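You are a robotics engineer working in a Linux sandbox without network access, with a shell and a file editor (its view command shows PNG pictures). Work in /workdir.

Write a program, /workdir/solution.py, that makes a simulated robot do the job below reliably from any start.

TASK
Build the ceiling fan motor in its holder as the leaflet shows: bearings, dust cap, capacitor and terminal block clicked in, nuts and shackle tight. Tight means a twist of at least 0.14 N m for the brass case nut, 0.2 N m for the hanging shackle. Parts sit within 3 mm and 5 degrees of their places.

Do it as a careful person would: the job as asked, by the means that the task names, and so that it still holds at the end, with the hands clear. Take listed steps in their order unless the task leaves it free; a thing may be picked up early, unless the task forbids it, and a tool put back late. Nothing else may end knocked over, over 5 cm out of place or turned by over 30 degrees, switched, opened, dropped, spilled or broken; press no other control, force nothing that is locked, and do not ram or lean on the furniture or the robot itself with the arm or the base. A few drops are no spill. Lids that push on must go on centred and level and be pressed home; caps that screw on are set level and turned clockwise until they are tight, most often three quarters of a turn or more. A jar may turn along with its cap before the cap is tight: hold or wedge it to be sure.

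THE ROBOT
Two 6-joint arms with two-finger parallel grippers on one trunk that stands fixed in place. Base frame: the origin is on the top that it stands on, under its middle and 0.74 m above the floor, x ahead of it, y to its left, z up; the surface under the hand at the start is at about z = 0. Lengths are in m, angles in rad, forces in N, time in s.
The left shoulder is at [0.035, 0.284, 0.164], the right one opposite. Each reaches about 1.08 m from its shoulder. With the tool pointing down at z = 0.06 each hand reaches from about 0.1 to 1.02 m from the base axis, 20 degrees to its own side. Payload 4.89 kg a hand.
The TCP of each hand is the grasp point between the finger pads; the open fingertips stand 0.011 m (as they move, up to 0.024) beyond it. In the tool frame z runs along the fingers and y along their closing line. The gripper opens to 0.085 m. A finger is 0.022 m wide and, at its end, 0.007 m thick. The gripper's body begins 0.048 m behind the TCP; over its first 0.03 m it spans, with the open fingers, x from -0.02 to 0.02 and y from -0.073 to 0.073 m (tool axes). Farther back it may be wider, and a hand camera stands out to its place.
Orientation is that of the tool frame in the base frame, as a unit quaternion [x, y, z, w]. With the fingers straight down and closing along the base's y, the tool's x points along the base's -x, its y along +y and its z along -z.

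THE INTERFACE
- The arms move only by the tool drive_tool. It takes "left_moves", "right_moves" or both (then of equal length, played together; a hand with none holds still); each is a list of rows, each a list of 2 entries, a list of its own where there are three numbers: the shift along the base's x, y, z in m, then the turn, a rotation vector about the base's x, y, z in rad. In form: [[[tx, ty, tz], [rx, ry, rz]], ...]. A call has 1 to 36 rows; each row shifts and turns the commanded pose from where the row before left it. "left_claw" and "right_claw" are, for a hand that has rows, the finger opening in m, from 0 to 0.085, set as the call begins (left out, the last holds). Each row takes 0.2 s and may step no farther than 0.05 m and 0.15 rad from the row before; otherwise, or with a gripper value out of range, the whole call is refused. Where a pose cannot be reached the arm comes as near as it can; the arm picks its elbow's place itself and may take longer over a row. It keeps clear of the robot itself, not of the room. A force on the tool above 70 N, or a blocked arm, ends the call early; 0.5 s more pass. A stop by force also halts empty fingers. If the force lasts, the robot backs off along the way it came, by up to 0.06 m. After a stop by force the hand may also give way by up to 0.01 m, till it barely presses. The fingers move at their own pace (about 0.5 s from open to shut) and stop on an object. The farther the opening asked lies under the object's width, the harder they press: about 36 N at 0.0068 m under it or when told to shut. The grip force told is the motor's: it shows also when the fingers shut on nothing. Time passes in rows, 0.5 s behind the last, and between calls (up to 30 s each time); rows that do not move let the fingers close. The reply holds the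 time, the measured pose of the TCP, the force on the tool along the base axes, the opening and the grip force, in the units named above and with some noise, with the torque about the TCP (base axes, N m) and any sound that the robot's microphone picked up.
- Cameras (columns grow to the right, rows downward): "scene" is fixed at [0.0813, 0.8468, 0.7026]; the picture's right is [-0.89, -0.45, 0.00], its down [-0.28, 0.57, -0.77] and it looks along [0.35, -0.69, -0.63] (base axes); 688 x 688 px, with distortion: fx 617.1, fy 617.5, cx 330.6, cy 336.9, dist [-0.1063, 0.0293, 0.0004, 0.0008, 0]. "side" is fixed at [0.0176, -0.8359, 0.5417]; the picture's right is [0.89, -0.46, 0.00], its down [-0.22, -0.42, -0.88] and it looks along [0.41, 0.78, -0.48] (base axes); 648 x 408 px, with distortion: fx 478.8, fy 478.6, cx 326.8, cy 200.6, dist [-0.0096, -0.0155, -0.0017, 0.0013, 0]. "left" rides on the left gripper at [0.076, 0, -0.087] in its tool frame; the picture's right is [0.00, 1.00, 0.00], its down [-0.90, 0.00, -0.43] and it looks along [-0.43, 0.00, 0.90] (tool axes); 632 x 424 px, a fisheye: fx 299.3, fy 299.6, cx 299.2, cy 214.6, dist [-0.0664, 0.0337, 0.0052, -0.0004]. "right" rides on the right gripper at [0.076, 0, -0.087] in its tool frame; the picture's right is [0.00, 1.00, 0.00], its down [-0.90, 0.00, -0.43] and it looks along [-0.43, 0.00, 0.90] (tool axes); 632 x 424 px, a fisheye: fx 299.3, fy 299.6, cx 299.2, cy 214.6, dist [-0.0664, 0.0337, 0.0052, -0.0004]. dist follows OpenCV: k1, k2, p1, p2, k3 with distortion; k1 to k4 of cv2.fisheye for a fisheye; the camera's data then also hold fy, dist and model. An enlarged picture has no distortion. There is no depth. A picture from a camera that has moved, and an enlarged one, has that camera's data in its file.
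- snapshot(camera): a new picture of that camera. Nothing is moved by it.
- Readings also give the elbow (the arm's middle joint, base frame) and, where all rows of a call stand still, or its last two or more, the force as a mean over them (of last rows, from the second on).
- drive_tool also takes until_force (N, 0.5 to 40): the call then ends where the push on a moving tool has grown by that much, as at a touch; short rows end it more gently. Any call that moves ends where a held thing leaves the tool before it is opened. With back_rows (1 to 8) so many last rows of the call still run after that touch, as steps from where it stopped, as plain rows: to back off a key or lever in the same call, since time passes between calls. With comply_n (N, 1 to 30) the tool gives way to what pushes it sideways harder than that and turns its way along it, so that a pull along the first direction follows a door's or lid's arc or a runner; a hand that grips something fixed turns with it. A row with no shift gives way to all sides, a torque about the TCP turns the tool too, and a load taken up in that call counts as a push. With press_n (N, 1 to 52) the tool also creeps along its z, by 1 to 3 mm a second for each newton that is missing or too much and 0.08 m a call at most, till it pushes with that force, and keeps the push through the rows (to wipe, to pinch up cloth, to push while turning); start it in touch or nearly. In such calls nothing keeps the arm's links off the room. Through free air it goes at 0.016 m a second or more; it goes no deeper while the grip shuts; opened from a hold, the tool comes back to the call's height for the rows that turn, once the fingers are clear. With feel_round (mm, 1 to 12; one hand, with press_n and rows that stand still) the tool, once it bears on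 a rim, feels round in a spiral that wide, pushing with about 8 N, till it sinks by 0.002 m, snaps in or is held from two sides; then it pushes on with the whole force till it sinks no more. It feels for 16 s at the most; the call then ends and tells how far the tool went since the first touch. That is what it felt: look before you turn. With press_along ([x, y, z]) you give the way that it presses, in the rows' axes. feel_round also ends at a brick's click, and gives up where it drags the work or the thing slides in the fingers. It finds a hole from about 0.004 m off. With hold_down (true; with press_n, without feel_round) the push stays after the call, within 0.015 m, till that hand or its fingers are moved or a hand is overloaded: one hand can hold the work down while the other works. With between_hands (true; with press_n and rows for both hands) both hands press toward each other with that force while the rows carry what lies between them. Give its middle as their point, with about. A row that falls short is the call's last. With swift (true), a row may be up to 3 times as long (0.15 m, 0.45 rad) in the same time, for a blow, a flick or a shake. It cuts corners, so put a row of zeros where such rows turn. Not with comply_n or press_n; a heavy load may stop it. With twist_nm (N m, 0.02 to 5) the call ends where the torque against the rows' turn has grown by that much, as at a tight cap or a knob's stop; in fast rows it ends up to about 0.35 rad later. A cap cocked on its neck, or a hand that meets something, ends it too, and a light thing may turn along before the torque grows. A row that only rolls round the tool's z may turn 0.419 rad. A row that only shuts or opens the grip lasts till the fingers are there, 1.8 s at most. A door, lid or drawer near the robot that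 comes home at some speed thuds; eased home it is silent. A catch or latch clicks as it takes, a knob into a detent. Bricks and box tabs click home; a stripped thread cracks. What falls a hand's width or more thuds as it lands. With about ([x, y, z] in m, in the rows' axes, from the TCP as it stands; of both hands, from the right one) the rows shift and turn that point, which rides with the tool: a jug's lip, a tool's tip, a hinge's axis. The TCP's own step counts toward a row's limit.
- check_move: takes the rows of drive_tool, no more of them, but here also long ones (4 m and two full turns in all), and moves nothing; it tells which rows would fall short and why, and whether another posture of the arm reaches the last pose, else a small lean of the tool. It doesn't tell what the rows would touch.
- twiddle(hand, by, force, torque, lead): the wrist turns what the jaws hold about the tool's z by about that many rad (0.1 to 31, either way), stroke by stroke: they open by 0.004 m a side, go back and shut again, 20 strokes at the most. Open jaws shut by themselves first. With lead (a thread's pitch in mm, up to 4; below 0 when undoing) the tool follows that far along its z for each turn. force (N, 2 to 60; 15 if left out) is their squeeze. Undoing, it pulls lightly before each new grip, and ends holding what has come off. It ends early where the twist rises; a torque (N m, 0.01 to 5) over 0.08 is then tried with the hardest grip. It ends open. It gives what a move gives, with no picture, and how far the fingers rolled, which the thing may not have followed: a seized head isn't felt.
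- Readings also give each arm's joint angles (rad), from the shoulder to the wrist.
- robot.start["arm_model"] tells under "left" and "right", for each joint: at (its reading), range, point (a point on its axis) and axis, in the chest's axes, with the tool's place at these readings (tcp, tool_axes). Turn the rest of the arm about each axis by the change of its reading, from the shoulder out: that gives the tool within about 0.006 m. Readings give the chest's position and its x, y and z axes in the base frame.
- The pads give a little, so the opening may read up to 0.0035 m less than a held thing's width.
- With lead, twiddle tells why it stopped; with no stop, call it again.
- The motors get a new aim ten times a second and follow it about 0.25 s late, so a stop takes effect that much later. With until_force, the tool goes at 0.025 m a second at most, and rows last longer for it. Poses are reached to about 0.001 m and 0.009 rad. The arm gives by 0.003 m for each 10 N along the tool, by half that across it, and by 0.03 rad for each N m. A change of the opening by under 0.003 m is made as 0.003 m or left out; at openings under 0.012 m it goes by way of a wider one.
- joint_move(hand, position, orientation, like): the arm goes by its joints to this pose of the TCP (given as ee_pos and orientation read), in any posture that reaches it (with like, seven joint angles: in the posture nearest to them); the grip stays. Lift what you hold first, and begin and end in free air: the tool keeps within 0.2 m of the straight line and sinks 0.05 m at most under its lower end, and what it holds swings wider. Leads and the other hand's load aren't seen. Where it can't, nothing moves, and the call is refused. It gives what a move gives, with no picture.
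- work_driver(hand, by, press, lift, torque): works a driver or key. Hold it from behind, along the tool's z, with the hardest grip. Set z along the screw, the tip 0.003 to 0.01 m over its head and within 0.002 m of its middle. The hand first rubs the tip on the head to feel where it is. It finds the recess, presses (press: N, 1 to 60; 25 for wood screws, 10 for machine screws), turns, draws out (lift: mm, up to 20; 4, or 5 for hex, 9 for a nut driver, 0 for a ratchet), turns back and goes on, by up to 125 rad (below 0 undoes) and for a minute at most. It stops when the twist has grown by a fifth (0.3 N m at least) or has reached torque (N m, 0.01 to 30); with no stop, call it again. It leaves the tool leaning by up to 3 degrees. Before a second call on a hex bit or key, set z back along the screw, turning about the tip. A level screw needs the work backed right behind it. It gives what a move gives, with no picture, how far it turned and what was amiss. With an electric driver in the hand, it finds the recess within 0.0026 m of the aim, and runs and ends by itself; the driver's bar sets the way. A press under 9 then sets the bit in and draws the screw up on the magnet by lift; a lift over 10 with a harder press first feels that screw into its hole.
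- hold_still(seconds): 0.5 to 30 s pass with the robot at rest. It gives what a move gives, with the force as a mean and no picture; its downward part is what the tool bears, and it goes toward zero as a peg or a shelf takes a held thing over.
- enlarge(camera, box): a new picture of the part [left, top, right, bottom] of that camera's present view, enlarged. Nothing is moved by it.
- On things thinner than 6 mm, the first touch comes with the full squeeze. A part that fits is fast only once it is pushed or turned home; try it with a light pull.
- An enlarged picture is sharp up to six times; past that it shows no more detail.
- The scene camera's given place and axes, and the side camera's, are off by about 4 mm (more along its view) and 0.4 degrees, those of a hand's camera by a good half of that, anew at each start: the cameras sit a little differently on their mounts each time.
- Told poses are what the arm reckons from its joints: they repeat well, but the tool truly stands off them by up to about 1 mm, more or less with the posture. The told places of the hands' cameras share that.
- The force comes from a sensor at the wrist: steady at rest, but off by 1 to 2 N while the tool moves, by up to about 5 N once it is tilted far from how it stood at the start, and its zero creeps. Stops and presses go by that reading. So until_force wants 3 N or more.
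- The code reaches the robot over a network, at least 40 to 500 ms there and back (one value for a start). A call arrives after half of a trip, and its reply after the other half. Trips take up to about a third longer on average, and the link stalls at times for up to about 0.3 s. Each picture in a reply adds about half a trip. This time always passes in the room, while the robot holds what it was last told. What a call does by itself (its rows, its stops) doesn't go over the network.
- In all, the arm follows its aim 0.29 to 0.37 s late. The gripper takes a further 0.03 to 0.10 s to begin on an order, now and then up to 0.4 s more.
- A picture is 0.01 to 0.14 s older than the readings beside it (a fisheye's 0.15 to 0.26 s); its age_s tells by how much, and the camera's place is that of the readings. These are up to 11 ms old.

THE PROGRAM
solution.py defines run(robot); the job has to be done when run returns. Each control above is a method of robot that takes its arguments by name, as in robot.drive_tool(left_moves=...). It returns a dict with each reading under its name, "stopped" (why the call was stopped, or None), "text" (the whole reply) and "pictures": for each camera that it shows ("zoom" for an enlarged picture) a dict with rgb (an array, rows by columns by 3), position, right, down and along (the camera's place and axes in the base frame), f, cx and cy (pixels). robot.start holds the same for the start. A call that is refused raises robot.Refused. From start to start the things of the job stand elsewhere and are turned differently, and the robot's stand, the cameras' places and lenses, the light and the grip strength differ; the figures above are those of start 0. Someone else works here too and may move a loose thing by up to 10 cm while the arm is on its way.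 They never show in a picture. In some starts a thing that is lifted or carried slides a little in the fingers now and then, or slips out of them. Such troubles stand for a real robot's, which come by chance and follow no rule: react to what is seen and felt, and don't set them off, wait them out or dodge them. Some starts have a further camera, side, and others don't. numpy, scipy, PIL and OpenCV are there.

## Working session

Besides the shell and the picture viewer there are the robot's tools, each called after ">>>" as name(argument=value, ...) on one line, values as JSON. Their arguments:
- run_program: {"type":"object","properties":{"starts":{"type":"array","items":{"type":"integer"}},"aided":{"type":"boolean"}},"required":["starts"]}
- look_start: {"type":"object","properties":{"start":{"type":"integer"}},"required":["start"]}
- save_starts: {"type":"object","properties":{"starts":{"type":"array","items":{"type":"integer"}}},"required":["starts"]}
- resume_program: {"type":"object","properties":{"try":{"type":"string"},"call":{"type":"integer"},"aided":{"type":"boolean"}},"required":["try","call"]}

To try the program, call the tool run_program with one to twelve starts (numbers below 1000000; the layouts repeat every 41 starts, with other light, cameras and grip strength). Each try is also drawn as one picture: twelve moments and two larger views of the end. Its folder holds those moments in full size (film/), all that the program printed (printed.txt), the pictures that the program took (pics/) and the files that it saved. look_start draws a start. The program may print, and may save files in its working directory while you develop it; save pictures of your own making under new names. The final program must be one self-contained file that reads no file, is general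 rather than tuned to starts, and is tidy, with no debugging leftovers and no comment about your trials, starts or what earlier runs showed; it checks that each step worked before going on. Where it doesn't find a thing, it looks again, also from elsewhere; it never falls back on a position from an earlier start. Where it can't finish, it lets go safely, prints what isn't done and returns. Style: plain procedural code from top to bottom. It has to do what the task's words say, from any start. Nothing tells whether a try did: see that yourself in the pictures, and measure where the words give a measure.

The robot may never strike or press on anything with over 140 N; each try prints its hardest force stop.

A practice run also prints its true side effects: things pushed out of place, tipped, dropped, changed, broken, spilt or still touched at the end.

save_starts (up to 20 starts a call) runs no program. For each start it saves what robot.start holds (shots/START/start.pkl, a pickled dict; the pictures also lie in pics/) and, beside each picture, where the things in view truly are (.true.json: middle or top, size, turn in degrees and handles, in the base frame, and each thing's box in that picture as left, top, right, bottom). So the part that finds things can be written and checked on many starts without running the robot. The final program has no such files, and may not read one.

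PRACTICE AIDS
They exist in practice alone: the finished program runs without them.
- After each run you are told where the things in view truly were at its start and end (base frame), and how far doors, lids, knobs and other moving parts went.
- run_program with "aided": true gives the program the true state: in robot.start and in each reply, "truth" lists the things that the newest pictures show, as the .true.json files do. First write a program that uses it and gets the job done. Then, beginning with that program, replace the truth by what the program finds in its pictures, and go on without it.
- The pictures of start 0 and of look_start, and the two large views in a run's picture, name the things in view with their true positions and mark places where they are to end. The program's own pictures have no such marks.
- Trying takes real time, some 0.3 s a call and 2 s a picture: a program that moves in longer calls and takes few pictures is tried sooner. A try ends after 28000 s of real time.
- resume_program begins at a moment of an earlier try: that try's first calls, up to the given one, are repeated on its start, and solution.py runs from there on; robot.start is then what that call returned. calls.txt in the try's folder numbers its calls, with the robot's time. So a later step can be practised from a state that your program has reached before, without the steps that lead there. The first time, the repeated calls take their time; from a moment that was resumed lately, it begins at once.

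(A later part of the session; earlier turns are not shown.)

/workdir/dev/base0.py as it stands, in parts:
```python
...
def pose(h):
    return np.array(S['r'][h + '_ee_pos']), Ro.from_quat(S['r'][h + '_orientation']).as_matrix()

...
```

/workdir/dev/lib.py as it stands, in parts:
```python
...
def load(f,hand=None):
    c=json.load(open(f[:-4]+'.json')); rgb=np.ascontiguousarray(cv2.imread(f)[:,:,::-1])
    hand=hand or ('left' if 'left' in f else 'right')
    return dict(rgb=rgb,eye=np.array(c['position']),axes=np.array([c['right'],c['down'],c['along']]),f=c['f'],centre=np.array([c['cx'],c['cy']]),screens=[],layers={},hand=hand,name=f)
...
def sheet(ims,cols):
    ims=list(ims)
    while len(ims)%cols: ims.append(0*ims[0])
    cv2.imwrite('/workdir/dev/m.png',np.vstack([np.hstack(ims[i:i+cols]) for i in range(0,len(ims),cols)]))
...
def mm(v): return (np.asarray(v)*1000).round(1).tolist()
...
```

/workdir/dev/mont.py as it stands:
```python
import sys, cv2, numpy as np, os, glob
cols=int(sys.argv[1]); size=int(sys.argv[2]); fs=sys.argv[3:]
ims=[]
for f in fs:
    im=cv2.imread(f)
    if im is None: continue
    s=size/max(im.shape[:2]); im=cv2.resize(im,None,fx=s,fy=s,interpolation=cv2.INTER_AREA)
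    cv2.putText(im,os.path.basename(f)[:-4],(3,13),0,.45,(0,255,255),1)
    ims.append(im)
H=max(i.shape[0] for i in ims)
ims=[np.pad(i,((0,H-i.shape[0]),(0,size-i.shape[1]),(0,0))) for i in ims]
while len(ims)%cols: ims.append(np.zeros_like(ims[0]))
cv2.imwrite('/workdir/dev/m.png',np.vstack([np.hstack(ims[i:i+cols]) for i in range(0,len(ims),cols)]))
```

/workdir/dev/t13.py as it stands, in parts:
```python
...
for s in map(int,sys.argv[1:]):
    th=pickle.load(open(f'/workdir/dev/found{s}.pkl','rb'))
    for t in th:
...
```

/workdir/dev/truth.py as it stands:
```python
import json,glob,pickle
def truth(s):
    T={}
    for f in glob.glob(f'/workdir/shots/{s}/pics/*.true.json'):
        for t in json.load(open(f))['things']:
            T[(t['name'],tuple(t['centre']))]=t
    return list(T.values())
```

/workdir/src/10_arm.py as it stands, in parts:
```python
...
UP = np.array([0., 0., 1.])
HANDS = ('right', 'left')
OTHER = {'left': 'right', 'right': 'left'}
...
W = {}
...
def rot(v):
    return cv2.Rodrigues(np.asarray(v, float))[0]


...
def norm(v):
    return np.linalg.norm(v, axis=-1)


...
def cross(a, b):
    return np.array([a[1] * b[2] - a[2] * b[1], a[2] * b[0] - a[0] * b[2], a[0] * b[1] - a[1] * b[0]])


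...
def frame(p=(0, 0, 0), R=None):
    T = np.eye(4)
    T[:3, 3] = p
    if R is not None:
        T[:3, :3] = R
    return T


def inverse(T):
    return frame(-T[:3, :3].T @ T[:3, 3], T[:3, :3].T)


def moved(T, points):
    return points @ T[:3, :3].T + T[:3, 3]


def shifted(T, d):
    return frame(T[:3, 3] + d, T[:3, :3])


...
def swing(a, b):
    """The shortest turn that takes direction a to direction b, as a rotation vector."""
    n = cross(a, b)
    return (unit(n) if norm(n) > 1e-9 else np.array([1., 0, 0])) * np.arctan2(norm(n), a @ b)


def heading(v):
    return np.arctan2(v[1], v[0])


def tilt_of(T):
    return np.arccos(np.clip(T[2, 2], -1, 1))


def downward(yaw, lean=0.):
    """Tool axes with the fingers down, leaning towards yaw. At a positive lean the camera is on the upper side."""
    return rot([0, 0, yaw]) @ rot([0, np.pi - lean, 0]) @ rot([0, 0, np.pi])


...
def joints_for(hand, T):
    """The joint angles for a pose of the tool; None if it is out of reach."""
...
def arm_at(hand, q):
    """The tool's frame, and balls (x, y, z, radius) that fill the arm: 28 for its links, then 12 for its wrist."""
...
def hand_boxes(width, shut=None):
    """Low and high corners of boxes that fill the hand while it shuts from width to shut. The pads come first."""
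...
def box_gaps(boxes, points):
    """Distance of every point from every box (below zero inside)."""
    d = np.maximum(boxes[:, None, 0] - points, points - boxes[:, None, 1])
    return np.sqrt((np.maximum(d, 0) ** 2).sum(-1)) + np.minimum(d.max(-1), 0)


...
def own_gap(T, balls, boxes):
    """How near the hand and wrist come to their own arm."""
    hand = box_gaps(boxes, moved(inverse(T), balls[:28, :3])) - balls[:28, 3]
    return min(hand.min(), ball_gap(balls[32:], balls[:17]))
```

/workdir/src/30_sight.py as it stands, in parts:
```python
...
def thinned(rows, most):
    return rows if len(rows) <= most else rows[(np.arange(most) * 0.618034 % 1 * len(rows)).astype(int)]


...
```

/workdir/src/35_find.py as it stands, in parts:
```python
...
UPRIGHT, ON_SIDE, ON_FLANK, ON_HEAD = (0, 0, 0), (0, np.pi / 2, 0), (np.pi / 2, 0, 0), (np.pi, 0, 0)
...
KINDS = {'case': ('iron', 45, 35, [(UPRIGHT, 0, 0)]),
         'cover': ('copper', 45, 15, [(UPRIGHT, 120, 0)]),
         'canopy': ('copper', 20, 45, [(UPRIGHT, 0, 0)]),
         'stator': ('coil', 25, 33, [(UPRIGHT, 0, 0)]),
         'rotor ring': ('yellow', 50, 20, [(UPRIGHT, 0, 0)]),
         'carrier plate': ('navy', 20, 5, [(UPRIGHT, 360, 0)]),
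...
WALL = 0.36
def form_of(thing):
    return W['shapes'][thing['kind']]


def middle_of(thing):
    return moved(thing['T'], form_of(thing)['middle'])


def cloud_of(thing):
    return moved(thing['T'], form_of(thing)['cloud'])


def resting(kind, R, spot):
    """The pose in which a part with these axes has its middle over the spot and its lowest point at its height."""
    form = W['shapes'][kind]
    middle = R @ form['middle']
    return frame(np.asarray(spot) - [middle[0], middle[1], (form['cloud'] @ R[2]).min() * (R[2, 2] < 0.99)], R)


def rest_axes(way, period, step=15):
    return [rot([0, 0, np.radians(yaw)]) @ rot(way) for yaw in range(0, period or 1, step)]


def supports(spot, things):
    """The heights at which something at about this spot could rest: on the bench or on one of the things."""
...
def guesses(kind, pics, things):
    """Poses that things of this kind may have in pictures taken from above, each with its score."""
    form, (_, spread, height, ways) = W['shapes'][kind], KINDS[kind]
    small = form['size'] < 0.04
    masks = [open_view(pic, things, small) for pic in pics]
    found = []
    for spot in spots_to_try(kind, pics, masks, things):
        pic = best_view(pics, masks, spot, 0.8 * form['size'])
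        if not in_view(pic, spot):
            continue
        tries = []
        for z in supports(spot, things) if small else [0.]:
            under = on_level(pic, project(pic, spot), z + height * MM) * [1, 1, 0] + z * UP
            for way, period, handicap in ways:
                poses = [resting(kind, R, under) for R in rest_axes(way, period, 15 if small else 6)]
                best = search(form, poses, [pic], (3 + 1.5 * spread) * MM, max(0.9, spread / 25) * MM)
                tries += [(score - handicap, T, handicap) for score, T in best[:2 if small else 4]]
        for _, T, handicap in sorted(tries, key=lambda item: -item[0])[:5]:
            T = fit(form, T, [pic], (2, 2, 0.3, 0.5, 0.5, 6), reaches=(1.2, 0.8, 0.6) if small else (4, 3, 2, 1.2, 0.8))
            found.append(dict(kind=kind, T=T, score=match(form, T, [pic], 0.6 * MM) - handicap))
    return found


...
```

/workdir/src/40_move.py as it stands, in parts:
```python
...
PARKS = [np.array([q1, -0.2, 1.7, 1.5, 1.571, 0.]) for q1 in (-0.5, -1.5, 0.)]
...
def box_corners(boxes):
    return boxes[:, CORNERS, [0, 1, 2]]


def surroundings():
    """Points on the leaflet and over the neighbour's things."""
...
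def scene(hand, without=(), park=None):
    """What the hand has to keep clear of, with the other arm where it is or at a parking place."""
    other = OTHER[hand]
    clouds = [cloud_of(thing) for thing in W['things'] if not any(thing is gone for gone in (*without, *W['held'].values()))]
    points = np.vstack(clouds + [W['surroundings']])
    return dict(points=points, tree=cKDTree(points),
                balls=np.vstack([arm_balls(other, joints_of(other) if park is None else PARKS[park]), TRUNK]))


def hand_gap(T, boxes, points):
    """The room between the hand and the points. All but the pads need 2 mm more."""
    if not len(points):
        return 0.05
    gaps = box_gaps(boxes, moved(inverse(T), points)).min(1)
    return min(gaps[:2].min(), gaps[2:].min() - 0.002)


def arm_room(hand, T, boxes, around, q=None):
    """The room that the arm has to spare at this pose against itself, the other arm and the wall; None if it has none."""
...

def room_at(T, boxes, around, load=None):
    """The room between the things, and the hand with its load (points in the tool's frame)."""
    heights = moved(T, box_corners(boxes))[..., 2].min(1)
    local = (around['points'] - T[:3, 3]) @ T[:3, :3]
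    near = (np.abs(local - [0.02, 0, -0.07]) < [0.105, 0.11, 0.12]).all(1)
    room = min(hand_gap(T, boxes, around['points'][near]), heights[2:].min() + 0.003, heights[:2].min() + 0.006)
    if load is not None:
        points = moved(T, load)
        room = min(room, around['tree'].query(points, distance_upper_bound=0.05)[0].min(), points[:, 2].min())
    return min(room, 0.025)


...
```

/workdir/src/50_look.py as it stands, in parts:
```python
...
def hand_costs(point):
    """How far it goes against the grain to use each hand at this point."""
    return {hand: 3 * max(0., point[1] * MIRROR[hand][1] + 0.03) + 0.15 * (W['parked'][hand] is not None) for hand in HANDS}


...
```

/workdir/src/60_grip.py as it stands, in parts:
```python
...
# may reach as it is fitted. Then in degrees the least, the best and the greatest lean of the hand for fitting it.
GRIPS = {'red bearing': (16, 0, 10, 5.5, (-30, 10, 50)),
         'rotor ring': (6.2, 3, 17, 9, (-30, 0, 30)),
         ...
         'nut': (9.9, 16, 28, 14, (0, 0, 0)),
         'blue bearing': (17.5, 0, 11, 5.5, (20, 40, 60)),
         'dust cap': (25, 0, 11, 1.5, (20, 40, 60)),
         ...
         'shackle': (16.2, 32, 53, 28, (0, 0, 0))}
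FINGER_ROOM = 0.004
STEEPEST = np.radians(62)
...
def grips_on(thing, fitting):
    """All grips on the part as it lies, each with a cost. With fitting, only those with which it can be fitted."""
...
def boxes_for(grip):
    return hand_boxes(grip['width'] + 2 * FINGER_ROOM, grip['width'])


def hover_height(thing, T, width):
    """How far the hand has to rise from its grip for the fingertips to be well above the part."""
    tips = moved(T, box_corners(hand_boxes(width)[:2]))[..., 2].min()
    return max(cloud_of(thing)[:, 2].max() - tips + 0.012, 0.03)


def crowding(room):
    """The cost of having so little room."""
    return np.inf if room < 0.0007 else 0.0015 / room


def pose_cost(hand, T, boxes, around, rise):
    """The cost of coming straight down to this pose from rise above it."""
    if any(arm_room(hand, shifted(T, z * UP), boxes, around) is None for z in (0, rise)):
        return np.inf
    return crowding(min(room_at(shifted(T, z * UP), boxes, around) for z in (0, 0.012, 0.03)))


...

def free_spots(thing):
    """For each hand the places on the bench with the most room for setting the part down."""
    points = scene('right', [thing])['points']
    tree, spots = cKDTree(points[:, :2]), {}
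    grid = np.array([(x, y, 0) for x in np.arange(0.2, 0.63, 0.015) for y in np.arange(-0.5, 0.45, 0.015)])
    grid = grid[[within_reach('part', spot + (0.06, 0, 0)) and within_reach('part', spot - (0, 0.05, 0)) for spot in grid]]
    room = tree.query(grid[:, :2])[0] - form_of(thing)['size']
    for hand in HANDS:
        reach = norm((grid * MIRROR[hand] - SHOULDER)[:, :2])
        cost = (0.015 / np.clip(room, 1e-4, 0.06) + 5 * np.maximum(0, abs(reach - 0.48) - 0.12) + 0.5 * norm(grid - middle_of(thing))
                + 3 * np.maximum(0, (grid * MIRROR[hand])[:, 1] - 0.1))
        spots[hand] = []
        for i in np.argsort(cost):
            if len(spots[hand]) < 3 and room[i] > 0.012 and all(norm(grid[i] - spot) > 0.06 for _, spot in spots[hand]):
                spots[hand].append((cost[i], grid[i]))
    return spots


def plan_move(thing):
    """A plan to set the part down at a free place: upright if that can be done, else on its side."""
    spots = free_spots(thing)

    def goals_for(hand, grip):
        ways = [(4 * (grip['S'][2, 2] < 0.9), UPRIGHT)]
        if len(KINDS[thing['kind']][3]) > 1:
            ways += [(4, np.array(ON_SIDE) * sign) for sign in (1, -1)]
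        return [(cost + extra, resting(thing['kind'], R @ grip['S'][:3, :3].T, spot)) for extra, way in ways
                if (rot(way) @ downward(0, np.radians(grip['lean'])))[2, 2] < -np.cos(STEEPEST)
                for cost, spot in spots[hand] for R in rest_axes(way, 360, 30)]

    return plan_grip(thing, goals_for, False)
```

```bash
kill -- -$(cat /tmp/bash_jobs.1000/f8c5bd2a5da8/pid); cd /workdir && cat > dev/q.py <<'E'
exec(open('/workdir/dev/lib.py').read())
import timeit
th=pickle.load(open('dev/found0.pkl','rb'))
W.update(things=th,case=th[0],held={},parked={'left':0,'right':0}); W['surroundings']=surroundings(); W['wall']=th[0]['T'][0,3]+WALL
W['reading']={h+'_joint angles':np.insert(PARKS[0],2,0) for h in HANDS}
t=[t for t in th if t['kind']=='spacer'][0]
ar=scene('right',[t],0); print(len(ar['points']))
T=frame(th[0]['T'][:3,3]+(0,0,.06),downward(3,.6)); b=hand_boxes(.03,.02); q=joints_for('right',T); balls=arm_at('right',q)[1]
for e in ["scene('right',[t],0)","hand_boxes(.03,.02)","joints_for('right',T)","arm_at('right',q)","arm_room('right',T,b,ar)","own_gap(T,balls,b)","room_at(T,b,ar)","grips_on(t,True)","grips_on(t,False)","free_spots(t)","ar['tree'].query(balls[20:,:3],distance_upper_bound=.1)","downward(1,1)"]:
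    print(e,round(timeit.timeit(e,globals=globals(),number=5)/5*1000,2),'ms')
print(len(grips_on(t,True)),len(grips_on(t,False)))
E
python3 dev/q.py; nproc; env | grep -i thread; python3 -c "import numpy; numpy.show_config()" | grep -i -A2 '"blas"'
```

```text
34903
scene('right',[t],0) 8.36 ms
hand_boxes(.03,.02) 0.02 ms
joints_for('right',T) 0.06 ms
arm_at('right',q) 0.17 ms
arm_room('right',T,b,ar) 0.69 ms
own_gap(T,balls,b) 0.06 ms
room_at(T,b,ar) 7.86 ms
grips_on(t,True) 26.43 ms
grips_on(t,False) 60.74 ms
free_spots(t) 26.9 ms
ar['tree'].query(balls[20:,:3],distance_upper_bound=.1) 0.19 ms
downward(1,1) 0.03 ms
624 1248
2
    "blas": {
      "name": "scipy-openblas",
      "found": true,
numpy/__config__.py:155: UserWarning: Install `pyyaml` for better output
  warnings.warn("Install `pyyaml` for better output", stacklevel=1)
```

```bash
cd /workdir && python3 - <<'E'
def sub(f,a,b):
    s=open(f).read(); assert s.count(a)==1,(f,a,s.count(a)); open(f,'w').write(s.replace(a,b))
sub('src/10_arm.py','''    """Distance of every point from every box (below zero inside)."""
    d = np.maximum(boxes[:, None, 0] - points, points - boxes[:, None, 1])
    return np.sqrt((np.maximum(d, 0) ** 2).sum(-1)) + np.minimum(d.max(-1), 0)
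''','''    """Distance of every point from every box."""
    middle, half = np.float32([boxes.mean(1), (boxes[:, 1] - boxes[:, 0]) / 2])[..., None]
    squares = 0
    for i, along in enumerate(np.ascontiguousarray(points.T, np.float32)):
        squares = squares + np.maximum(abs(along - middle[:, i]) - half[:, i], 0) ** 2
    return np.sqrt(squares)
''')
sub('src/40_move.py','''    return dict(points=points, tree=cKDTree(points),''','''    return dict(points=np.ascontiguousarray(points.T, np.float32), tree=cKDTree(points, balanced_tree=False),''')
sub('src/40_move.py','''def hand_gap(T, boxes, points):
    """The room between the hand and the points. All but the pads need 2 mm more."""
    if not len(points):
        return 0.05
    gaps = box_gaps(boxes, moved(inverse(T), points)).min(1)
    return min(gaps[:2].min(), gaps[2:].min() - 0.002)
''','''def hand_gap(T, boxes, points, most):
    """The room, up to most, between the hand and the points (3 rows). All but the pads need 2 mm more."""
    back = inverse(T).astype(np.float32)
    local = back[:3, :3] @ points + back[:3, 3:]
    x, y, z = local
    near = (abs(y) < boxes[:, 1, 1].max() + most) & (z < 0.025 + most) & (z > -0.16 - most)
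    near &= (abs(x) < 0.021 + most) | ((z < most - 0.079) & (abs(x - 0.0215) < 0.08 + most))
    gaps = box_gaps(boxes, local[:, near].T).min(1, initial=most + 0.002)
    return min(gaps[:2].min(), gaps[2:].min() - 0.002)
''')
sub('src/40_move.py','''def room_at(T, boxes, around, load=None):
    """The room between the things, and the hand with its load (points in the tool's frame)."""
    heights = moved(T, box_corners(boxes))[..., 2].min(1)
    local = (around['points'] - T[:3, 3]) @ T[:3, :3]
    near = (np.abs(local - [0.02, 0, -0.07]) < [0.105, 0.11, 0.12]).all(1)
    room = min(hand_gap(T, boxes, around['points'][near]), heights[2:].min() + 0.003, heights[:2].min() + 0.006)
    if load is not None:
        points = moved(T, load)
        room = min(room, around['tree'].query(points, distance_upper_bound=0.05)[0].min(), points[:, 2].min())
    return min(room, 0.025)
''','''def room_at(T, boxes, around, load=None, most=0.025):
    """The room, up to most, between the things and the hand with its load (points in the tool's frame)."""
    heights = moved(T, box_corners(boxes))[..., 2].min(1)
    room = min(hand_gap(T, boxes, around['points'], most), heights[2:].min() + 0.003, heights[:2].min() + 0.01)
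    if load is not None:
        points = moved(T, load)
        room = min(room, around['tree'].query(points, distance_upper_bound=most)[0].min(), points[:, 2].min())
    return room
''')
s=open('src/60_grip.py').read()
a=s.index('def pose_cost'); b=s.index('def free_spots')
s=s[:a]+'''def hand_cost(T, boxes, around):
    """The cost, for its lack of room, of the hand's coming straight down to this pose."""
    cost = 0
    for z in (0, 0.012, 0.03):
        if cost < np.inf:
            cost = max(cost, crowding(room_at(shifted(T, z * UP), boxes, around, most=0.01)))
    return cost


def arm_fits(hand, T, boxes, around, rise):
    return all(arm_room(hand, shifted(T, z * UP), boxes, around) is not None for z in (0, rise))


def best_goal(hand, grip, goals, around):
    """Of the (cost, pose) goals for the part the one that suits this grip best: (cost, pose of the tool)."""
    boxes, options, best = boxes_for(grip), [], (np.inf, None)
    for cost, goal in goals:
        T = goal @ grip['G']
        q = joints_for(hand, T)
        if q is not None:
            options.append((cost + 0.1 * abs(q[5]) + 0.1 * abs(q[4] - np.pi / 2), T))
    for cost, T in sorted(options, key=lambda option: option[0]):
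        if cost + crowding(0.008) < best[0]:
            cost += hand_cost(T, boxes, around)
            if cost < best[0] and arm_fits(hand, T, boxes, around, 0.09):
                best = (cost, T)
    return best


def plan_grip(thing, goals_for, fitting):
    """The best hand and grip to take the part from where it lies to one of its goals; None if there is none."""
    arounds = {(hand, park): scene(hand, [thing], park) for hand in HANDS for park in range(len(PARKS))}
    own, costs = np.float32(thinned(form_of(thing)['cloud'], 1500).T), hand_costs(middle_of(thing))
    options = [(grip['cost'] + costs[hand] + 0.3 * (W['parked'][OTHER[hand]] != park), hand, park, grip)
               for grip in grips_on(thing, fitting) for hand, park in arounds]
    ends, best = {}, dict(cost=np.inf)
    for cost, hand, park, grip in sorted(options, key=lambda option: option[0]):
        G, T, boxes, around = grip['G'], grip['T'] @ grip['G'], boxes_for(grip), arounds[hand, park]
        key = (hand, park, *np.round(np.r_[inverse(G)[:3, 3] * 10, G[2, :3], G[0, :3] * (thing['kind'] in KEYED)], 3))
        if cost + grip.get('crowding', 0.15) + ends.get(key, (0.3,))[0] >= best['cost']:
            continue
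        if 'crowding' not in grip:
            nearly_shut = hand_boxes(grip['width'] + 2 * FINGER_ROOM, grip['width'] + 0.003)
            grip['crowding'] = hand_cost(T, boxes, around) if hand_gap(G, nearly_shut, own, 0.002) > 0.0005 else np.inf
        cost += grip['crowding']
        if cost < best['cost'] and arm_fits(hand, T, boxes, around, hover_height(thing, T, grip['width'])):
            if key not in ends:
                ends[key] = best_goal(hand, grip, goals_for(hand, grip), around)
            if cost + ends[key][0] < best['cost']:
                best = dict(grip, hand=hand, park=park, goal=ends[key][1] @ inverse(G), cost=cost + ends[key][0])
    return best if 'hand' in best else None


'''+s[b:]
s=s.replace("FINGER_ROOM = 0.004","KEYED = ('cover', 'carrier plate', 'terminal block', 'shackle')\nFINGER_ROOM = 0.004")
s=s.replace("'red bearing': (16, 0, 10, 5.5,","'red bearing': (16, 0, 10, 5,").replace("'blue bearing': (17.5, 0, 11, 5.5,","'blue bearing': (17.5, 0, 11, 5,")
open('src/60_grip.py','w').write(s)
E
sed -i "s/^Z=.*/Z={'red bearing':23.5,'rotor ring':37,'stator':21,'spacer':58.8,'cover':42,'washer':52,'nut':52,'blue bearing':76,'dust cap':74,'carrier plate':92.9,'terminal block':96.9,'capacitor':95.9,'sleeve':120.7,'canopy':93.7,'shackle':162}/" dev/t13.py
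(timeout 500 python3 dev/t6.py 0 1 2 3 4 5 6 | cut -c1-220) & (timeout 500 python3 dev/t6.py 7 8 9 10 11 12 | cut -c1-220); wait
```

```text
7 64s case 60 cove 81 cano 82 stat 40 roto 89 carr 81 tray 57 stan 49 blue 89 red  90 dust 87 wash 97/97/95 !7 capa 88 shac 58 term 75 slee 74 nut 78/69/51 !190 spac 57 !327
8 61s case 58 cove 69 cano 56 stat 36 roto 84 carr 77 tray 65 stan  blue 82 red  94 dust 73 wash 97/94/91 capa 87 shac 63 term 71 slee 69 nut 73/73/67 spac 84
9 71s case 75 cove 80 cano 81 stat 53 roto 89 carr 81 tray 56 stan  blue 93 red  86 dust 86 wash 95/93/91 capa 85 shac 65 term 67 slee 88 nut 71/71/67 spac 89
10 66s case 73 cove 79 cano 78 stat 31 roto 89 carr 78 tray 68 stan  blue 91 red  92 dust 69 wash 96/93/90 capa 90 shac 71 term 82 slee 71 nut 76/73/49 spac 91
11 61s case 60 cove 83 cano 77 stat 44 roto 90 carr 79 tray 67 stan  blue 94 red  93 dust 94 wash 97/96/94 capa 85 shac 65 term 76 slee 86 nut 74/65/64 spac 91
12 63s case 67 cove 82 cano 80 stat 42 roto 90 carr 82 tray 59 stan  blue 94 red  80 dust 89 wash 97/96/94 capa 87 shac 58 term 65 slee 63 nut 68/66/65 spac 89
0 65s case 77 cove 82 cano 82 stat 36 roto 89 carr 80 tray 65 stan  blue 91 red  91 dust 90 wash 94/94/90 capa 91 shac 73 term 73 slee 75 nut 73/69/61 spac 87
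1 62s case 79 cove 83 cano 71 stat 46 roto 90 carr 83 tray 67 stan  blue 96 red  89 dust 93 wash 96/95/94 capa 91 shac 64 term 64 slee 86 nut 75/75/65 spac 77
2 66s case 63 cove 81 cano 75 stat 37 !6 roto 89 carr 82 tray 67 stan  blue 93 red  95 dust 80 wash 97/96/94 capa 90 shac 51 term 76 slee 76 nut 76/70/64 spac 71
3 61s case 61 cove 59 cano 53 stat 45 roto 82 carr 73 tray 64 stan  blue 92 red  90 dust 91 wash 97/95/89 capa 80 shac 46 term 73 slee 77 nut 71/70/67 spac 89
4 72s case 81 cove 84 cano 80 stat 45 roto 89 carr 77 tray 51 stan  blue 81 red  94 dust 92 wash 96/91/90 capa 79 shac 65 term 76 slee 65 nut 67/64/56 spac 90
5 63s case 66 cove 82 cano 76 stat 34 roto 89 carr 77 tray 61 stan 48 blue 90 red  86 dust 90 wash 97/95/90 capa 90 shac 61 term 76 slee 69 nut 73/70/62 spac 85
6 23s case 79 cove 85 cano 78 stat 39 roto 91 carr 80 tray 66 stan  blue 86 red  89 dust 89 wash 91/90/87 capa 90 shac 64 term 75 slee 65 nut 72/71/69 spac 87
```

```bash
cd /workdir && export OMP_NUM_THREADS=1 OPENBLAS_NUM_THREADS=1 && sed -i '1i import os; os.environ["OPENBLAS_NUM_THREADS"]="1"; import cv2; cv2.setNumThreads(1)' dev/lib.py && (timeout 500 python3 dev/t13.py 0 1 2 3 4 5 6 ) & (cd /workdir; sleep 1; timeout 500 python3 dev/t13.py 7 8 9 10 11 12 ); wait
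```

```text
0 9s red b r0 20 c2.1 | rotor l0 0 c1.5 | stato r0 0 c0.6 | space r0 50 c1.5 | cover l0 40 c1.0 | washe STUCK[436.9, -305.0, 13.0] | washe STUCK[436.9, -352.1, 12.9] | washe STUCK[436.9, -258.0, 13.0] | nut mv(r1 60 c2.2) r0 0 c0.9 | nut mv(r0 -30 c1.7) r0 0 c1.1 | nut mv(r0 50 c1.6) r0 0 c0.8 | blue  r0 50 c2.0 | dust  r0 40 c1.4 | carri l0 50 c1.4 | termi mv(r0 0 c1.1) mv(r0 0 c1.1) mv(r0 0 c1.1) mv(r0 0 c1.1) | capac l0 -30 c1.6 | sleev r0 40 c1.2 | canop l0 30 c1.0 | shack mv(r0 60 c1.1) r0 0 c0.6
7 22s red b r0 0 c2.2 | rotor l0 0 c1.5 | stato r0 0 c0.6 | space r0 -60 c3.0 | cover l0 40 c1.1 | washe STUCK[431.0, -402.2, 13.9] | washe STUCK[428.3, -354.8, 14.0] | washe STUCK[425.4, -307.3, 13.0] | nut mv(r0 -90 c5.9) mv(r0 -90 c5.0) mv(r0 -90 c5.0) mv(r0 -90 c5.0) 8s | nut mv(r0 -120 c5.6) mv(r0 -90 c5.2) mv(r0 -90 c5.0) mv(r0 -90 c5.0) 6s | nut r0 0 c0.8 | blue  r0 40 c1.8 | dust  r0 40 c1.5 | carri l0 50 c1.4 | termi r0 20 c2.4 | capac l0 -30 c1.4 | sleev r0 40 c1.3 | canop l0 30 c1.0 | shack mv(r0 90 c6.0) mv(r0 90 c4.9) mv(r0 90 c4.9) mv(r0 90 c4.9) 3s
1 20s red b r0 20 c2.2 | rotor l0 0 c1.5 | stato r0 0 c0.6 | space mv(r0 130 c6.0) r0 60 c1.8 | cover l0 40 c1.1 | washe STUCK[429.0, -404.1, 19.8] | washe STUCK[427.5, -358.5, 12.8] | washe STUCK[426.9, -311.5, 12.8] | nut mv(r0 60 c1.2) r0 0 c0.9 | nut mv(r0 100 c5.1) mv(r0 60 c1.2) r0 0 c0.9 | nut mv(r0 -90 c5.0) mv(r0 -90 c5.0) mv(r0 -90 c5.0) mv(r0 -90 c5.0) 7s | blue  r0 40 c1.7 | dust  r0 40 c1.5 | carri r0 50 c1.4 | termi r0 40 c2.6 | capac l0 -50 c1.4 | sleev r0 40 c1.3 | canop l0 30 c1.0 | shack mv(r0 -90 c5.7) mv(r0 -90 c4.9) mv(r0 -90 c4.9) mv(r0 -90 c4.9) 4s
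2 12s red b l0 0 c2.1 | rotor l0 0 c1.5 | stato r0 0 c0.6 | space r0 -60 c2.5 | cover l0 40 c1.1 | washe STUCK[437.3, -386.3, 19.7] | washe STUCK[436.2, -340.5, 11.9] | washe STUCK[435.9, -293.4, 12.9] | nut mv(r0 90 c5.7) mv(r0 60 c2.3) r0 0 c0.9 | nut mv(r0 60 c1.3) r0 0 c0.9 | nut mv(r0 -90 c5.0) mv(r0 -50 c2.1) r0 0 c0.8 3s | blue  r0 40 c1.8 | dust  r0 40 c1.4 | carri l0 50 c1.4 | termi r0 20 c2.4 | capac l0 -30 c1.3 | sleev r0 30 c1.4 | canop l0 30 c1.1 | shack STUCK[526.3, -369.3, 13.4]
3 7s red b r0 0 c2.1 | rotor l0 0 c1.5 | stato r0 0 c0.6 | space r0 50 c1.6 | cover l0 40 c1.1 | washe STUCK[420.3, -388.0, 11.9] | washe STUCK[402.7, -344.6, 12.9] | washe STUCK[438.1, -427.1, 11.0] | nut STUCK[397.3, -476.4, 10.0] | nut mv(r0 60 c1.1) r0 0 c0.9 | nut mv(r0 60 c1.2) r0 0 c0.8 | blue  r0 40 c1.8 | dust  r0 40 c1.5 | carri l0 50 c1.4 | termi r0 20 c2.6 | capac l0 -30 c1.5 | sleev r0 40 c1.3 | canop l0 30 c1.1 | shack mv(r0 60 c1.1) r0 0 c0.6
8 30s red b r0 0 c2.1 | rotor l0 0 c1.5 | stato r0 0 c0.6 | space r0 50 c1.7 | cover l0 40 c1.1 | washe STUCK[430.1, -408.9, 12.9] | washe STUCK[433.7, -497.9, 12.9] | washe STUCK[431.7, -451.0, 12.9] | nut mv(r0 -80 c5.6) mv(r0 90 c5.4) mv(r0 90 c5.2) mv(r0 90 c5.2) 8s | nut mv(r0 60 c2.7) r0 0 c1.1 | nut mv(r0 -90 c5.2) mv(r0 -90 c5.1) mv(r0 -90 c5.1) mv(r0 -90 c5.1) 10s | blue  r0 40 c1.9 | dust  r0 60 c2.5 | carri l0 50 c1.4 | termi r0 20 c2.4 | capac mv(l0 -90 c4.9) mv(l0 -90 c4.9) mv(l0 -90 c4.9) mv(l0 -90 c4.9) 5s | sleev r0 40 c1.2 | canop l0 30 c1.1 | shack mv(r0 60 c1.1) r0 0 c0.6
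4 8s red b r0 0 c2.1 | rotor l0 0 c1.5 | stato r0 0 c0.6 | space r0 50 c1.5 | cover l0 40 c1.1 | washe STUCK[376.9, -395.1, 20.8] | washe STUCK[374.3, -439.0, 12.9] | washe STUCK[376.0, -348.9, 11.8] | nut mv(r0 60 c1.1) r0 0 c0.9 | nut mv(r0 60 c1.3) r0 0 c0.9 | nut mv(r0 60 c1.1) r0 0 c0.8 | blue  r0 40 c1.8 | dust  r0 40 c1.5 | carri l0 50 c1.4 | termi r0 20 c2.3 | capac mv(l0 110 c5.0) r1 -50 c2.2 | sleev r0 40 c1.2 | canop l0 30 c1.0 | shack mv(r0 100 c5.0) mv(r0 60 c1.0) r0 0 c0.6
9 9s red b r0 40 c2.4 | rotor l0 0 c1.5 | stato r0 0 c0.6 | space mv(r0 20 c1.1) r0 50 c1.6 | cover l0 40 c1.1 | washe STUCK[388.4, -339.7, 12.8] | washe STUCK[388.4, -293.1, 11.8] | washe STUCK[388.3, -246.5, 10.9] | nut mv(r0 60 c1.3) r0 0 c0.9 | nut mv(r0 60 c1.1) r0 0 c0.9 | nut mv(r0 -120 c5.3) mv(r0 60 c1.1) r0 0 c0.8 | blue  r0 40 c1.8 | dust  r0 40 c1.5 | carri l0 50 c1.3 | termi r0 20 c2.4 | capac l0 50 c1.7 | sleev r0 50 c2.8 | canop l0 30 c1.0 | shack mv(r0 -60 c1.4) r0 0 c0.6
5 15s red b r0 0 c2.1 | rotor l0 0 c1.5 | stato r0 0 c0.6 | space r0 50 c1.9 | cover l0 40 c1.1 | washe STUCK[462.3, -405.0, 11.9] | washe STUCK[452.4, -493.5, 12.8] | washe STUCK[457.9, -446.8, 12.9] | nut mv(r0 -90 c5.0) mv(r0 -90 c5.0) mv(r0 -90 c5.0) mv(r0 -90 c5.0) 3s | nut mv(r0 -40 c1.6) r0 0 c1.0 | nut mv(r0 100 c6.4) mv(r0 100 c6.0) mv(r0 100 c6.0) mv(r0 100 c6.0) 4s | blue  r0 40 c1.8 | dust  r0 40 c1.5 | carri l0 50 c1.5 | termi r0 20 c2.3 | capac l0 -50 c1.5 | sleev r0 50 c1.5 | canop l0 30 c1.0 | shack STUCK[399.0, -506.2, 23.3]
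6 11s red b r0 20 c2.2 | rotor l0 0 c1.5 | stato r0 0 c0.6 | space r0 50 c1.5 | cover l0 40 c1.1 | washe STUCK[346.8, -513.3, 12.9] | washe STUCK[349.1, -466.3, 13.0] | washe STUCK[351.7, -419.4, 13.0] | nut mv(r0 60 c1.7) r0 0 c0.9 | nut mv(r0 -30 c1.6) r0 0 c1.1 | nut mv(r0 -40 c1.6) r0 0 c0.8 | blue  STUCK[103.5, -24.5, 5.5] | dust  r0 40 c1.4 | carri l0 50 c1.3 | termi r0 20 c2.5 | capac mv(r1 60 c2.7) l0 20 c1.0 | sleev r0 40 c1.2 | canop l0 30 c1.0 | shack mv(r0 50 c1.1) r0 0 c0.7
10 36s red b r0 0 c2.1 | rotor l0 0 c1.5 | stato r0 0 c0.6 | space mv(l0 30 c2.6) mv(l0 30 c2.6) mv(l0 30 c2.6) mv(l0 30 c2.6) 13s | cover l0 40 c1.1 | washe STUCK[372.4, -354.3, 19.8] | washe STUCK[373.4, -402.5, 10.9] | washe STUCK[375.9, -308.2, 11.9] | nut mv(r0 -110 c6.4) mv(r0 -80 c5.0) mv(r0 -90 c5.0) mv(r0 -90 c5.0) 5s | nut mv(r0 -90 c5.2) mv(r0 -50 c1.3) r0 0 c0.9 | nut mv(r0 -80 c7.2) mv(l0 -80 c6.3) mv(l0 -90 c5.7) mv(l0 -90 c5.7) 5s | blue  r0 40 c1.8 | dust  r0 40 c1.4 | carri l0 50 c1.3 | termi r0 -20 c2.3 | capac mv(l0 100 c5.0) mv(l0 90 c4.9) mv(l0 90 c4.9) mv(l0 90 c4.9) 5s | sleev r0 40 c1.2 | canop r0 30 c1.0 | shack mv(r0 -90 c4.9) mv(r0 -60 c1.4) r0 0 c0.6
11 15s red b r0 0 c2.3 | rotor l0 0 c1.5 | stato r0 0 c0.6 | space r0 50 c1.8 | cover l0 40 c1.1 | washe STUCK[437.8, -411.0, 13.9] | washe STUCK[437.2, -363.7, 13.9] | washe STUCK[436.6, -316.4, 14.0] | nut STUCK[353.5, -392.2, 9.7] | nut mv(r0 -90 c5.0) mv(r0 -90 c5.0) mv(r0 -90 c5.0) mv(r0 -90 c5.0) 7s | nut STUCK[356.2, -334.0, 9.8] | blue  r0 30 c2.7 | dust  r0 40 c1.5 | carri l0 50 c1.3 | termi r0 -20 c2.4 | capac mv(l0 -90 c5.1) l0 -30 c1.5 | sleev r0 30 c1.3 | canop l0 30 c1.0 | shack mv(r0 100 c5.0) mv(l1 -50 c1.8) r0 0 c0.6
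12 13s red b r0 40 c2.3 | rotor l0 0 c1.5 | stato r0 0 c0.6 | space r0 50 c1.5 | cover l0 40 c1.2 | washe STUCK[438.7, -400.5, 20.7] | washe STUCK[438.8, -354.2, 20.7] | washe STUCK[438.3, -307.8, 14.0] | nut mv(r0 -90 c5.1) mv(r0 -50 c1.3) r0 0 c0.9 | nut STUCK[369.9, -341.0, 20.7] | nut mv(r0 60 c3.3) r0 0 c0.8 3s | blue  r0 40 c1.8 | dust  r0 40 c1.5 | carri l0 50 c1.3 | termi r0 20 c2.4 | capac mv(l0 100 c5.0) r1 50 c2.3 | sleev r0 40 c1.3 | canop l0 30 c1.0 | shack mv(r0 60 c1.5) r0 0 c0.7/workdir/src/60_grip.py:71: RuntimeWarning: invalid value encountered in arccos
  steep = np.arccos(-T[2, :3] @ S[:3, :3] @ downward(0, np.radians(lean))[:, 2])
```

```bash
cd /workdir && cat > dev/sub.py <<'E'
def sub(f,a,b,n=1):
    f='/workdir/src/'+f if '/' not in f else f
    s=open(f).read(); assert s.count(a)==n,(f,a,s.count(a)); open(f,'w').write(s.replace(a,b))
def between(f,a,b,new):
    f='/workdir/src/'+f if '/' not in f else f
    s=open(f).read(); i=s.index(a); j=s.index(b,i) if b else len(s); open(f,'w').write(s[:i]+new+s[j:])
E
python3 - <<'E'
exec(open('dev/sub.py').read())
sub('60_grip.py',"steep = np.arccos(-T[2, :3] @ S[:3, :3] @ downward(0, np.radians(lean))[:, 2])","steep = np.pi - tilt_of(T[:3, :3] @ S[:3, :3] @ downward(0, np.radians(lean)))")
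sub('35_find.py',"for z in supports(spot, things) if small else [0.]:","for z in supports(spot, things)[-(kind == 'washer'):] if small else [0.]:")
E
cat > dev/q.py <<'E'
exec(open('/workdir/dev/lib.py').read())
th=pickle.load(open('dev/found1.pkl','rb'))
W.update(things=th,case=th[0],held={},parked={'left':0,'right':0}); W['surroundings']=surroundings(); W['wall']=th[0]['T'][0,3]+WALL
W['reading']={h+'_joint angles':np.insert(PARKS[0],2,0) for h in HANDS}
t=[t for t in th if t['kind']=='nut'][2]
print(mm(middle_of(t)),t['T'][:3,2])
ar=scene('right',[t],0)
for g in grips_on(t,False):
    T=g['T']@g['G']
    if abs(g['lean'])<62 and abs(T[2,1])<.14 and g['S'][2,2]>.9:
        b=boxes_for(g); q=joints_for('right',T)
        print(g['lean'],round(g['cost'],2),mm(inverse(g['G'])[:3,3]),round(hand_cost(T,b,ar),2),q if q is None else q.round(1),arm_fits('right',T,b,ar,.03), None if q is None else round(own_gap(T,arm_at('right',q)[1],b),3))
E
python3 dev/q.py
```

```text
[552.7, -328.4, 9.7] [0.99977502 0.01553673 0.01443995]
30 0.61 [-5.0, -0.0, 36.1] inf None False None
30 1.33 [-5.0, -0.0, 45.1] inf None False None
40 0.53 [-9.1, -0.0, 35.4] 0.38 None False None
50 0.44 [-12.9, -0.0, 33.1] 0.15 None False None
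60 0.37 [-17.1, -0.0, 30.5] 0.15 None False None
60 0.93 [-13.1, -0.0, 34.0] 0.15 None False None
-60 0.37 [17.1, 0.0, 30.5] 0.15 [-0.1  0.5  1.7  1.7  1.6 -0.1] False 0.132
-60 0.93 [13.1, 0.0, 34.0] 0.15 [-0.1  0.5  1.7  1.7  1.6 -0.1] False 0.132
-50 0.44 [12.9, 0.0, 33.1] 0.15 [-0.1  0.6  1.5  1.5  1.6 -0.1] False 0.124
-40 0.53 [9.1, 0.0, 35.4] 0.15 [-0.1  0.8  1.4  1.3  1.6 -0. ] False 0.115
-30 0.61 [5.0, 0.0, 36.1] 0.15 [-0.1  0.9  1.2  1.1  1.6 -0. ] False 0.107
-30 1.33 [5.0, 0.0, 45.1] 0.15 [-0.1  0.9  1.2  1.1  1.6 -0. ] False 0.106
```

```bash
cd /workdir && python3 - <<'E'
exec(open('dev/sub.py').read())
between('60_grip.py','def plan_move',None,'''def plan_move(thing):
    """A plan to set the part down at a free place: upright, or else on its side so that it can be stood up next."""
    kind, spots, boxes = thing['kind'], free_spots(thing), hand_boxes(0.04)
    places = {}
    for hand in HANDS:
        around = scene(hand, [thing], 0)
        places[hand] = [(cost, spot, R) for cost, spot in spots[hand] for R in rest_axes(UPRIGHT, 360, 30)]
        for cost, spot, R in list(places[hand]) if len(KINDS[kind][3]) > 1 else ():
            T = frame(spot + 0.03 * UP, R @ downward(np.pi, 0.6))
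            if hand_cost(T, boxes, around) < 0.2 and arm_fits(hand, T, boxes, around, 0.05):
                places[hand] += [(cost + 3, spot, R @ rot(ON_SIDE) @ rot(turn * UP)) for turn in (0, np.pi)]

    def goals_for(hand, grip):
        S = grip['S'][:3, :3]
        if S[2, 2] < 0.9:
            S = rot(swing(UP, [S[2, 1], 0, 0])).T @ np.c_[cross(S[:, 2], UP) * 0 + S[:, 0], S[:, 1], S[:, 2]]
        return [(cost, resting(kind, R @ S.T, spot)) for cost, spot, R in places[hand]
                if (R @ S.T @ grip['G'][:3, :3])[2, 2] < -np.cos(STEEPEST)]

    return plan_grip(thing, goals_for, False)
''')
sub('60_grip.py','''        S = grip['S'][:3, :3]
        if S[2, 2] < 0.9:
            S = rot(swing(UP, [S[2, 1], 0, 0])).T @ np.c_[cross(S[:, 2], UP) * 0 + S[:, 0], S[:, 1], S[:, 2]]
        return [(cost, resting(kind, R @ S.T, spot)) for cost, spot, R in places[hand]
                if (R @ S.T @ grip['G'][:3, :3])[2, 2] < -np.cos(STEEPEST)]
''','''        S = grip['S'][:3, :3]
        roll = rot(-heading(S[:, 0] if S[2, 2] > 0.9 else S[:, 2]) * UP)
        return [(cost, resting(kind, R @ roll, spot)) for cost, spot, R in places[hand]
                if (R @ roll @ grip['G'][:3, :3])[2, 2] < -np.cos(STEEPEST) and abs(R[2] @ roll @ S[:, 1]) < 0.1]
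''')
E
(timeout 280 python3 dev/t6.py 0 1 2 3 4 5 6 | cut -c1-220; timeout 280 python3 dev/t13.py 0 1 2 3 4 5 6 ) > /tmp/a.txt & (cd /workdir; timeout 280 python3 dev/t6.py 7 8 9 10 11 12 | cut -c1-220; timeout 280 python3 dev/t13.py 7 8 9 10 11 12 ) > /tmp/b.txt; wait; cat /tmp/a.txt /tmp/b.txt | python3 -c "
import sys
for l in sys.stdin:
    if '|' in l: print(l.split()[:2],[p.strip() for p in l.split('|') if 'STUCK' in p or p.count('mv')>1 or 'MISS' in p or (p.count('mv') and p.strip()[:3] not in ('nut','sha'))], l.split('|')[5])
    else: print(l.split()[:2], l[l.index('tray'):l.index('blue')], l[l.index('wash'):l.index('capa')])"
```

```text
['0', '22s'] tray 65 stan   wash 93/93/88 
['1', '23s'] tray 67 stan   wash 96/94/91 
['2', '22s'] tray 67 stan   wash 97/96/92 
['3', '21s'] tray 64 stan   wash 97/95/88 
['4', '24s'] tray 51 stan   wash 96/91/89 
['5', '25s'] tray 61 stan 48  wash 96/93/88 
['6', '23s'] tray 66 stan   wash 90/88/86 
['0', '10s'] ['washe STUCK[437.7, -351.5, 20.7]', 'washe STUCK[437.7, -305.3, 20.8]', 'washe STUCK[437.7, -259.1, 20.8]', 'termi mv(r0 0 c1.1) mv(r0 0 c1.1) mv(r0 0 c1.1) mv(r0 0 c1.1)']  washe STUCK[437.7, -351.5, 20.7] 
['1', '11s'] ['space mv(l0 -70 c5.4) r0 60 c1.7', 'washe STUCK[429.1, -403.9, 20.8]', 'washe STUCK[428.4, -357.9, 20.8]', 'washe STUCK[427.8, -311.7, 20.8]', 'nut mv(r0 100 c4.1) mv(r0 60 c1.2) r0 0 c0.9', 'nut mv(r0 -90 c4.1) mv(r0 60 c1.2) r0 0 c0.8', 'shack mv(r0 90 c4.7) mv(r0 50 c1.1) r0 0 c0.6']  washe STUCK[429.1, -403.9, 20.8] 
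['2', '11s'] ['washe STUCK[437.3, -386.3, 19.7]', 'washe STUCK[437.1, -340.1, 20.7]', 'washe STUCK[436.7, -293.9, 20.7]', 'nut mv(r0 90 c4.8) mv(r0 60 c2.5) r0 0 c0.9', 'nut mv(r0 -90 c4.0) mv(r0 -50 c2.1) r0 0 c0.8', 'shack STUCK[526.3, -369.3, 13.4]']  washe STUCK[437.3, -386.3, 19.7] 
['3', '9s'] ['washe STUCK[421.5, -386.7, 19.8]', 'washe STUCK[404.2, -344.1, 20.7]', 'washe STUCK[438.9, -429.1, 18.8]', 'nut STUCK[397.3, -476.4, 10.0]']  washe STUCK[421.5, -386.7, 19.8] 
['4', '10s'] ['washe STUCK[376.9, -395.1, 20.8]', 'washe STUCK[372.4, -440.9, 20.8]', 'washe STUCK[374.0, -348.1, 19.8]', 'capac mv(l0 -110 c4.0) l0 -40 c1.5', 'shack mv(r0 -100 c4.0) mv(r0 -60 c1.3) r0 0 c0.6']  washe STUCK[376.9, -395.1, 20.8] 
['5', '11s'] ['washe STUCK[462.7, -403.1, 20.7]', 'washe STUCK[452.9, -494.1, 20.7]', 'washe STUCK[458.4, -448.4, 20.8]', 'nut mv(r0 90 c4.0) mv(r0 60 c1.3) r0 0 c0.9', 'nut STUCK[247.5, -405.5, 9.8]', 'shack STUCK[399.0, -506.2, 23.3]']  washe STUCK[462.7, -403.1, 20.7] 
['6', '13s'] ['washe STUCK[345.5, -513.6, 20.8]', 'washe STUCK[347.8, -467.5, 20.9]', 'washe STUCK[350.2, -421.6, 20.9]', 'blue  STUCK[103.5, -24.5, 5.5]', 'capac mv(r1 60 c2.7) l0 20 c1.0']  washe STUCK[345.5, -513.6, 20.8] 
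['7', '23s'] tray 57 stan 49  wash 97/97/95 
['8', '21s'] tray 65 stan   wash 97/93/88 
['9', '21s'] tray 56 stan   wash 94/90/90 
['10', '21s'] tray 68 stan   wash 96/92/87 
['11', '23s'] tray 67 stan   wash 97/96/93 
['12', '23s'] tray 59 stan   wash 97/96/93 
['7', '11s'] ['washe STUCK[432.1, -400.4, 22.7]', 'washe STUCK[429.3, -354.1, 21.8]', 'washe STUCK[426.6, -307.6, 21.8]', 'nut mv(r0 90 c4.9) mv(r0 60 c2.4) r0 0 c0.9', 'nut STUCK[580.4, -350.1, 13.8]', 'shack mv(r0 -90 c4.0) mv(r0 60 c1.0) r0 0 c0.6']  washe STUCK[432.1, -400.4, 22.7] 
['8', '12s'] ['washe STUCK[431.1, -407.2, 20.8]', 'washe STUCK[434.5, -498.5, 20.7]', 'washe STUCK[432.6, -452.4, 20.8]', 'nut STUCK[222.4, -245.2, 9.7]', 'nut STUCK[215.5, -91.8, 9.9]', 'capac mv(l0 90 c4.0) l0 -50 c1.4']  washe STUCK[431.1, -407.2, 20.8] 
['9', '11s'] ['space mv(r0 20 c1.1) r0 50 c1.6', 'washe STUCK[390.1, -339.4, 20.8]', 'washe STUCK[390.1, -293.7, 19.8]', 'washe STUCK[390.1, -247.9, 18.8]', 'nut mv(r0 140 c4.5) mv(r0 60 c1.2) r0 0 c0.8']  washe STUCK[390.1, -339.4, 20.8] 
['10', '22s'] ['space mv(l0 30 c2.6) mv(l0 30 c2.6) mv(l0 30 c2.6) mv(l0 30 c2.6) 12s', 'washe STUCK[372.4, -354.3, 19.8]', 'washe STUCK[371.1, -400.5, 19.8]', 'washe STUCK[373.5, -308.2, 20.8]', 'nut mv(r0 110 c5.4) mv(r0 60 c1.3) r0 0 c0.9', 'nut mv(r0 -90 c4.2) mv(r0 -50 c1.3) r0 0 c0.9', 'nut STUCK[143.4, -147.7, 21.8]', 'capac mv(l0 -100 c4.0) l0 -50 c1.6', 'shack mv(r0 -90 c3.9) mv(r0 -60 c1.4) r0 0 c0.6']  washe STUCK[372.4, -354.3, 19.8] 
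['11', '11s'] ['washe STUCK[438.6, -409.2, 21.8]', 'washe STUCK[438.0, -362.9, 21.8]', 'washe STUCK[437.3, -316.4, 21.8]', 'nut STUCK[353.5, -392.2, 9.7]', 'nut mv(r0 90 c4.0) mv(r0 60 c1.2) r0 0 c0.9', 'nut STUCK[356.2, -334.0, 9.8]', 'capac mv(l0 90 c4.1) r0 -50 c2.8', 'shack mv(r0 -100 c4.0) mv(r0 -50 c1.1) r0 0 c0.6']  washe STUCK[438.6, -409.2, 21.8] 
['12', '11s'] ['washe STUCK[438.7, -400.5, 20.7]', 'washe STUCK[438.8, -354.2, 20.7]', 'washe STUCK[439.0, -308.0, 20.8]', 'nut mv(r0 -90 c4.1) mv(r0 -50 c1.3) r0 0 c0.9', 'nut STUCK[369.9, -341.0, 20.7]', 'capac mv(l0 -100 c4.0) l0 -40 c1.4']  washe STUCK[438.7, -400.5, 20.7] 
```

```bash
cd /workdir && cat > dev/plot.py <<'E'
def plot(things,marks=(),size=1):
    im=np.full((460,760,3),255,np.uint8); P=lambda p:(int((0.55-p[1])*650),int((0.7-p[0])*650))
    for p in W['surroundings']: cv2.circle(im,P(p),0,(200,200,200))
    for t in things:
        c=(0,0,0) if not t.get('loose') else tuple(int(x) for x in np.random.RandomState(len(t['kind'])*7+ord(t['kind'][0])).randint(0,220,3))
        for p in thinned(cloud_of(t),1500): cv2.circle(im,P(p),0,c)
    for t in things:
        if t.get('loose'): cv2.putText(im,t['kind'][:4],P(middle_of(t)+(0.02,0.015,0)),0,.35,(0,0,200))
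    for y in (-.42,.42): cv2.circle(im,P((.06,y)),48,(255,0,0))
    for m in marks: cv2.drawMarker(im,P(m),(0,160,0),0,10)
    return im
E
cat > dev/q.py <<'E'
exec(open('/workdir/dev/lib.py').read()); exec(open('/workdir/dev/plot.py').read())
ims=[]
for s,k,p in ((8,'nut',(222,-245)),(5,'nut',(247,-405)),(10,'spacer',None),(2,'shackle',None),(3,'nut',(397,-476)),(11,'nut',(353,-392))):
    th=pickle.load(open(f'dev/found{s}.pkl','rb'))
    for t in th: t['loose']=t['kind'] in GRIPS
    W.update(things=th,case=th[0],held={},parked={'left':0,'right':0}); W['surroundings']=surroundings(); W['wall']=th[0]['T'][0,3]+WALL
    W['reading']={h+'_joint angles':np.insert(PARKS[0],2,0) for h in HANDS}
    t=min([t for t in th if t['kind']==k],key=lambda t:0 if p is None else norm(middle_of(t)[:2]*1000-p))
    sp=free_spots(t); im=plot(th,[x[1] for h in HANDS for x in sp[h]]); cv2.putText(im,str(s),(5,20),0,.7,(0,0,0)); ims.append(im)
sheet(ims,2)
E
python3 dev/q.py; python3 dev/mont.py 2>/dev/null; cp dev/m.png dev/m2.png; ls shots/6/pics
```

```text
000_left.json
000_left.png
000_left.true.json
000_right.json
000_right.png
000_right.true.json
000_scene.json
000_scene.png
000_scene.true.json
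000_side.json
000_side.png
000_side.true.json
```

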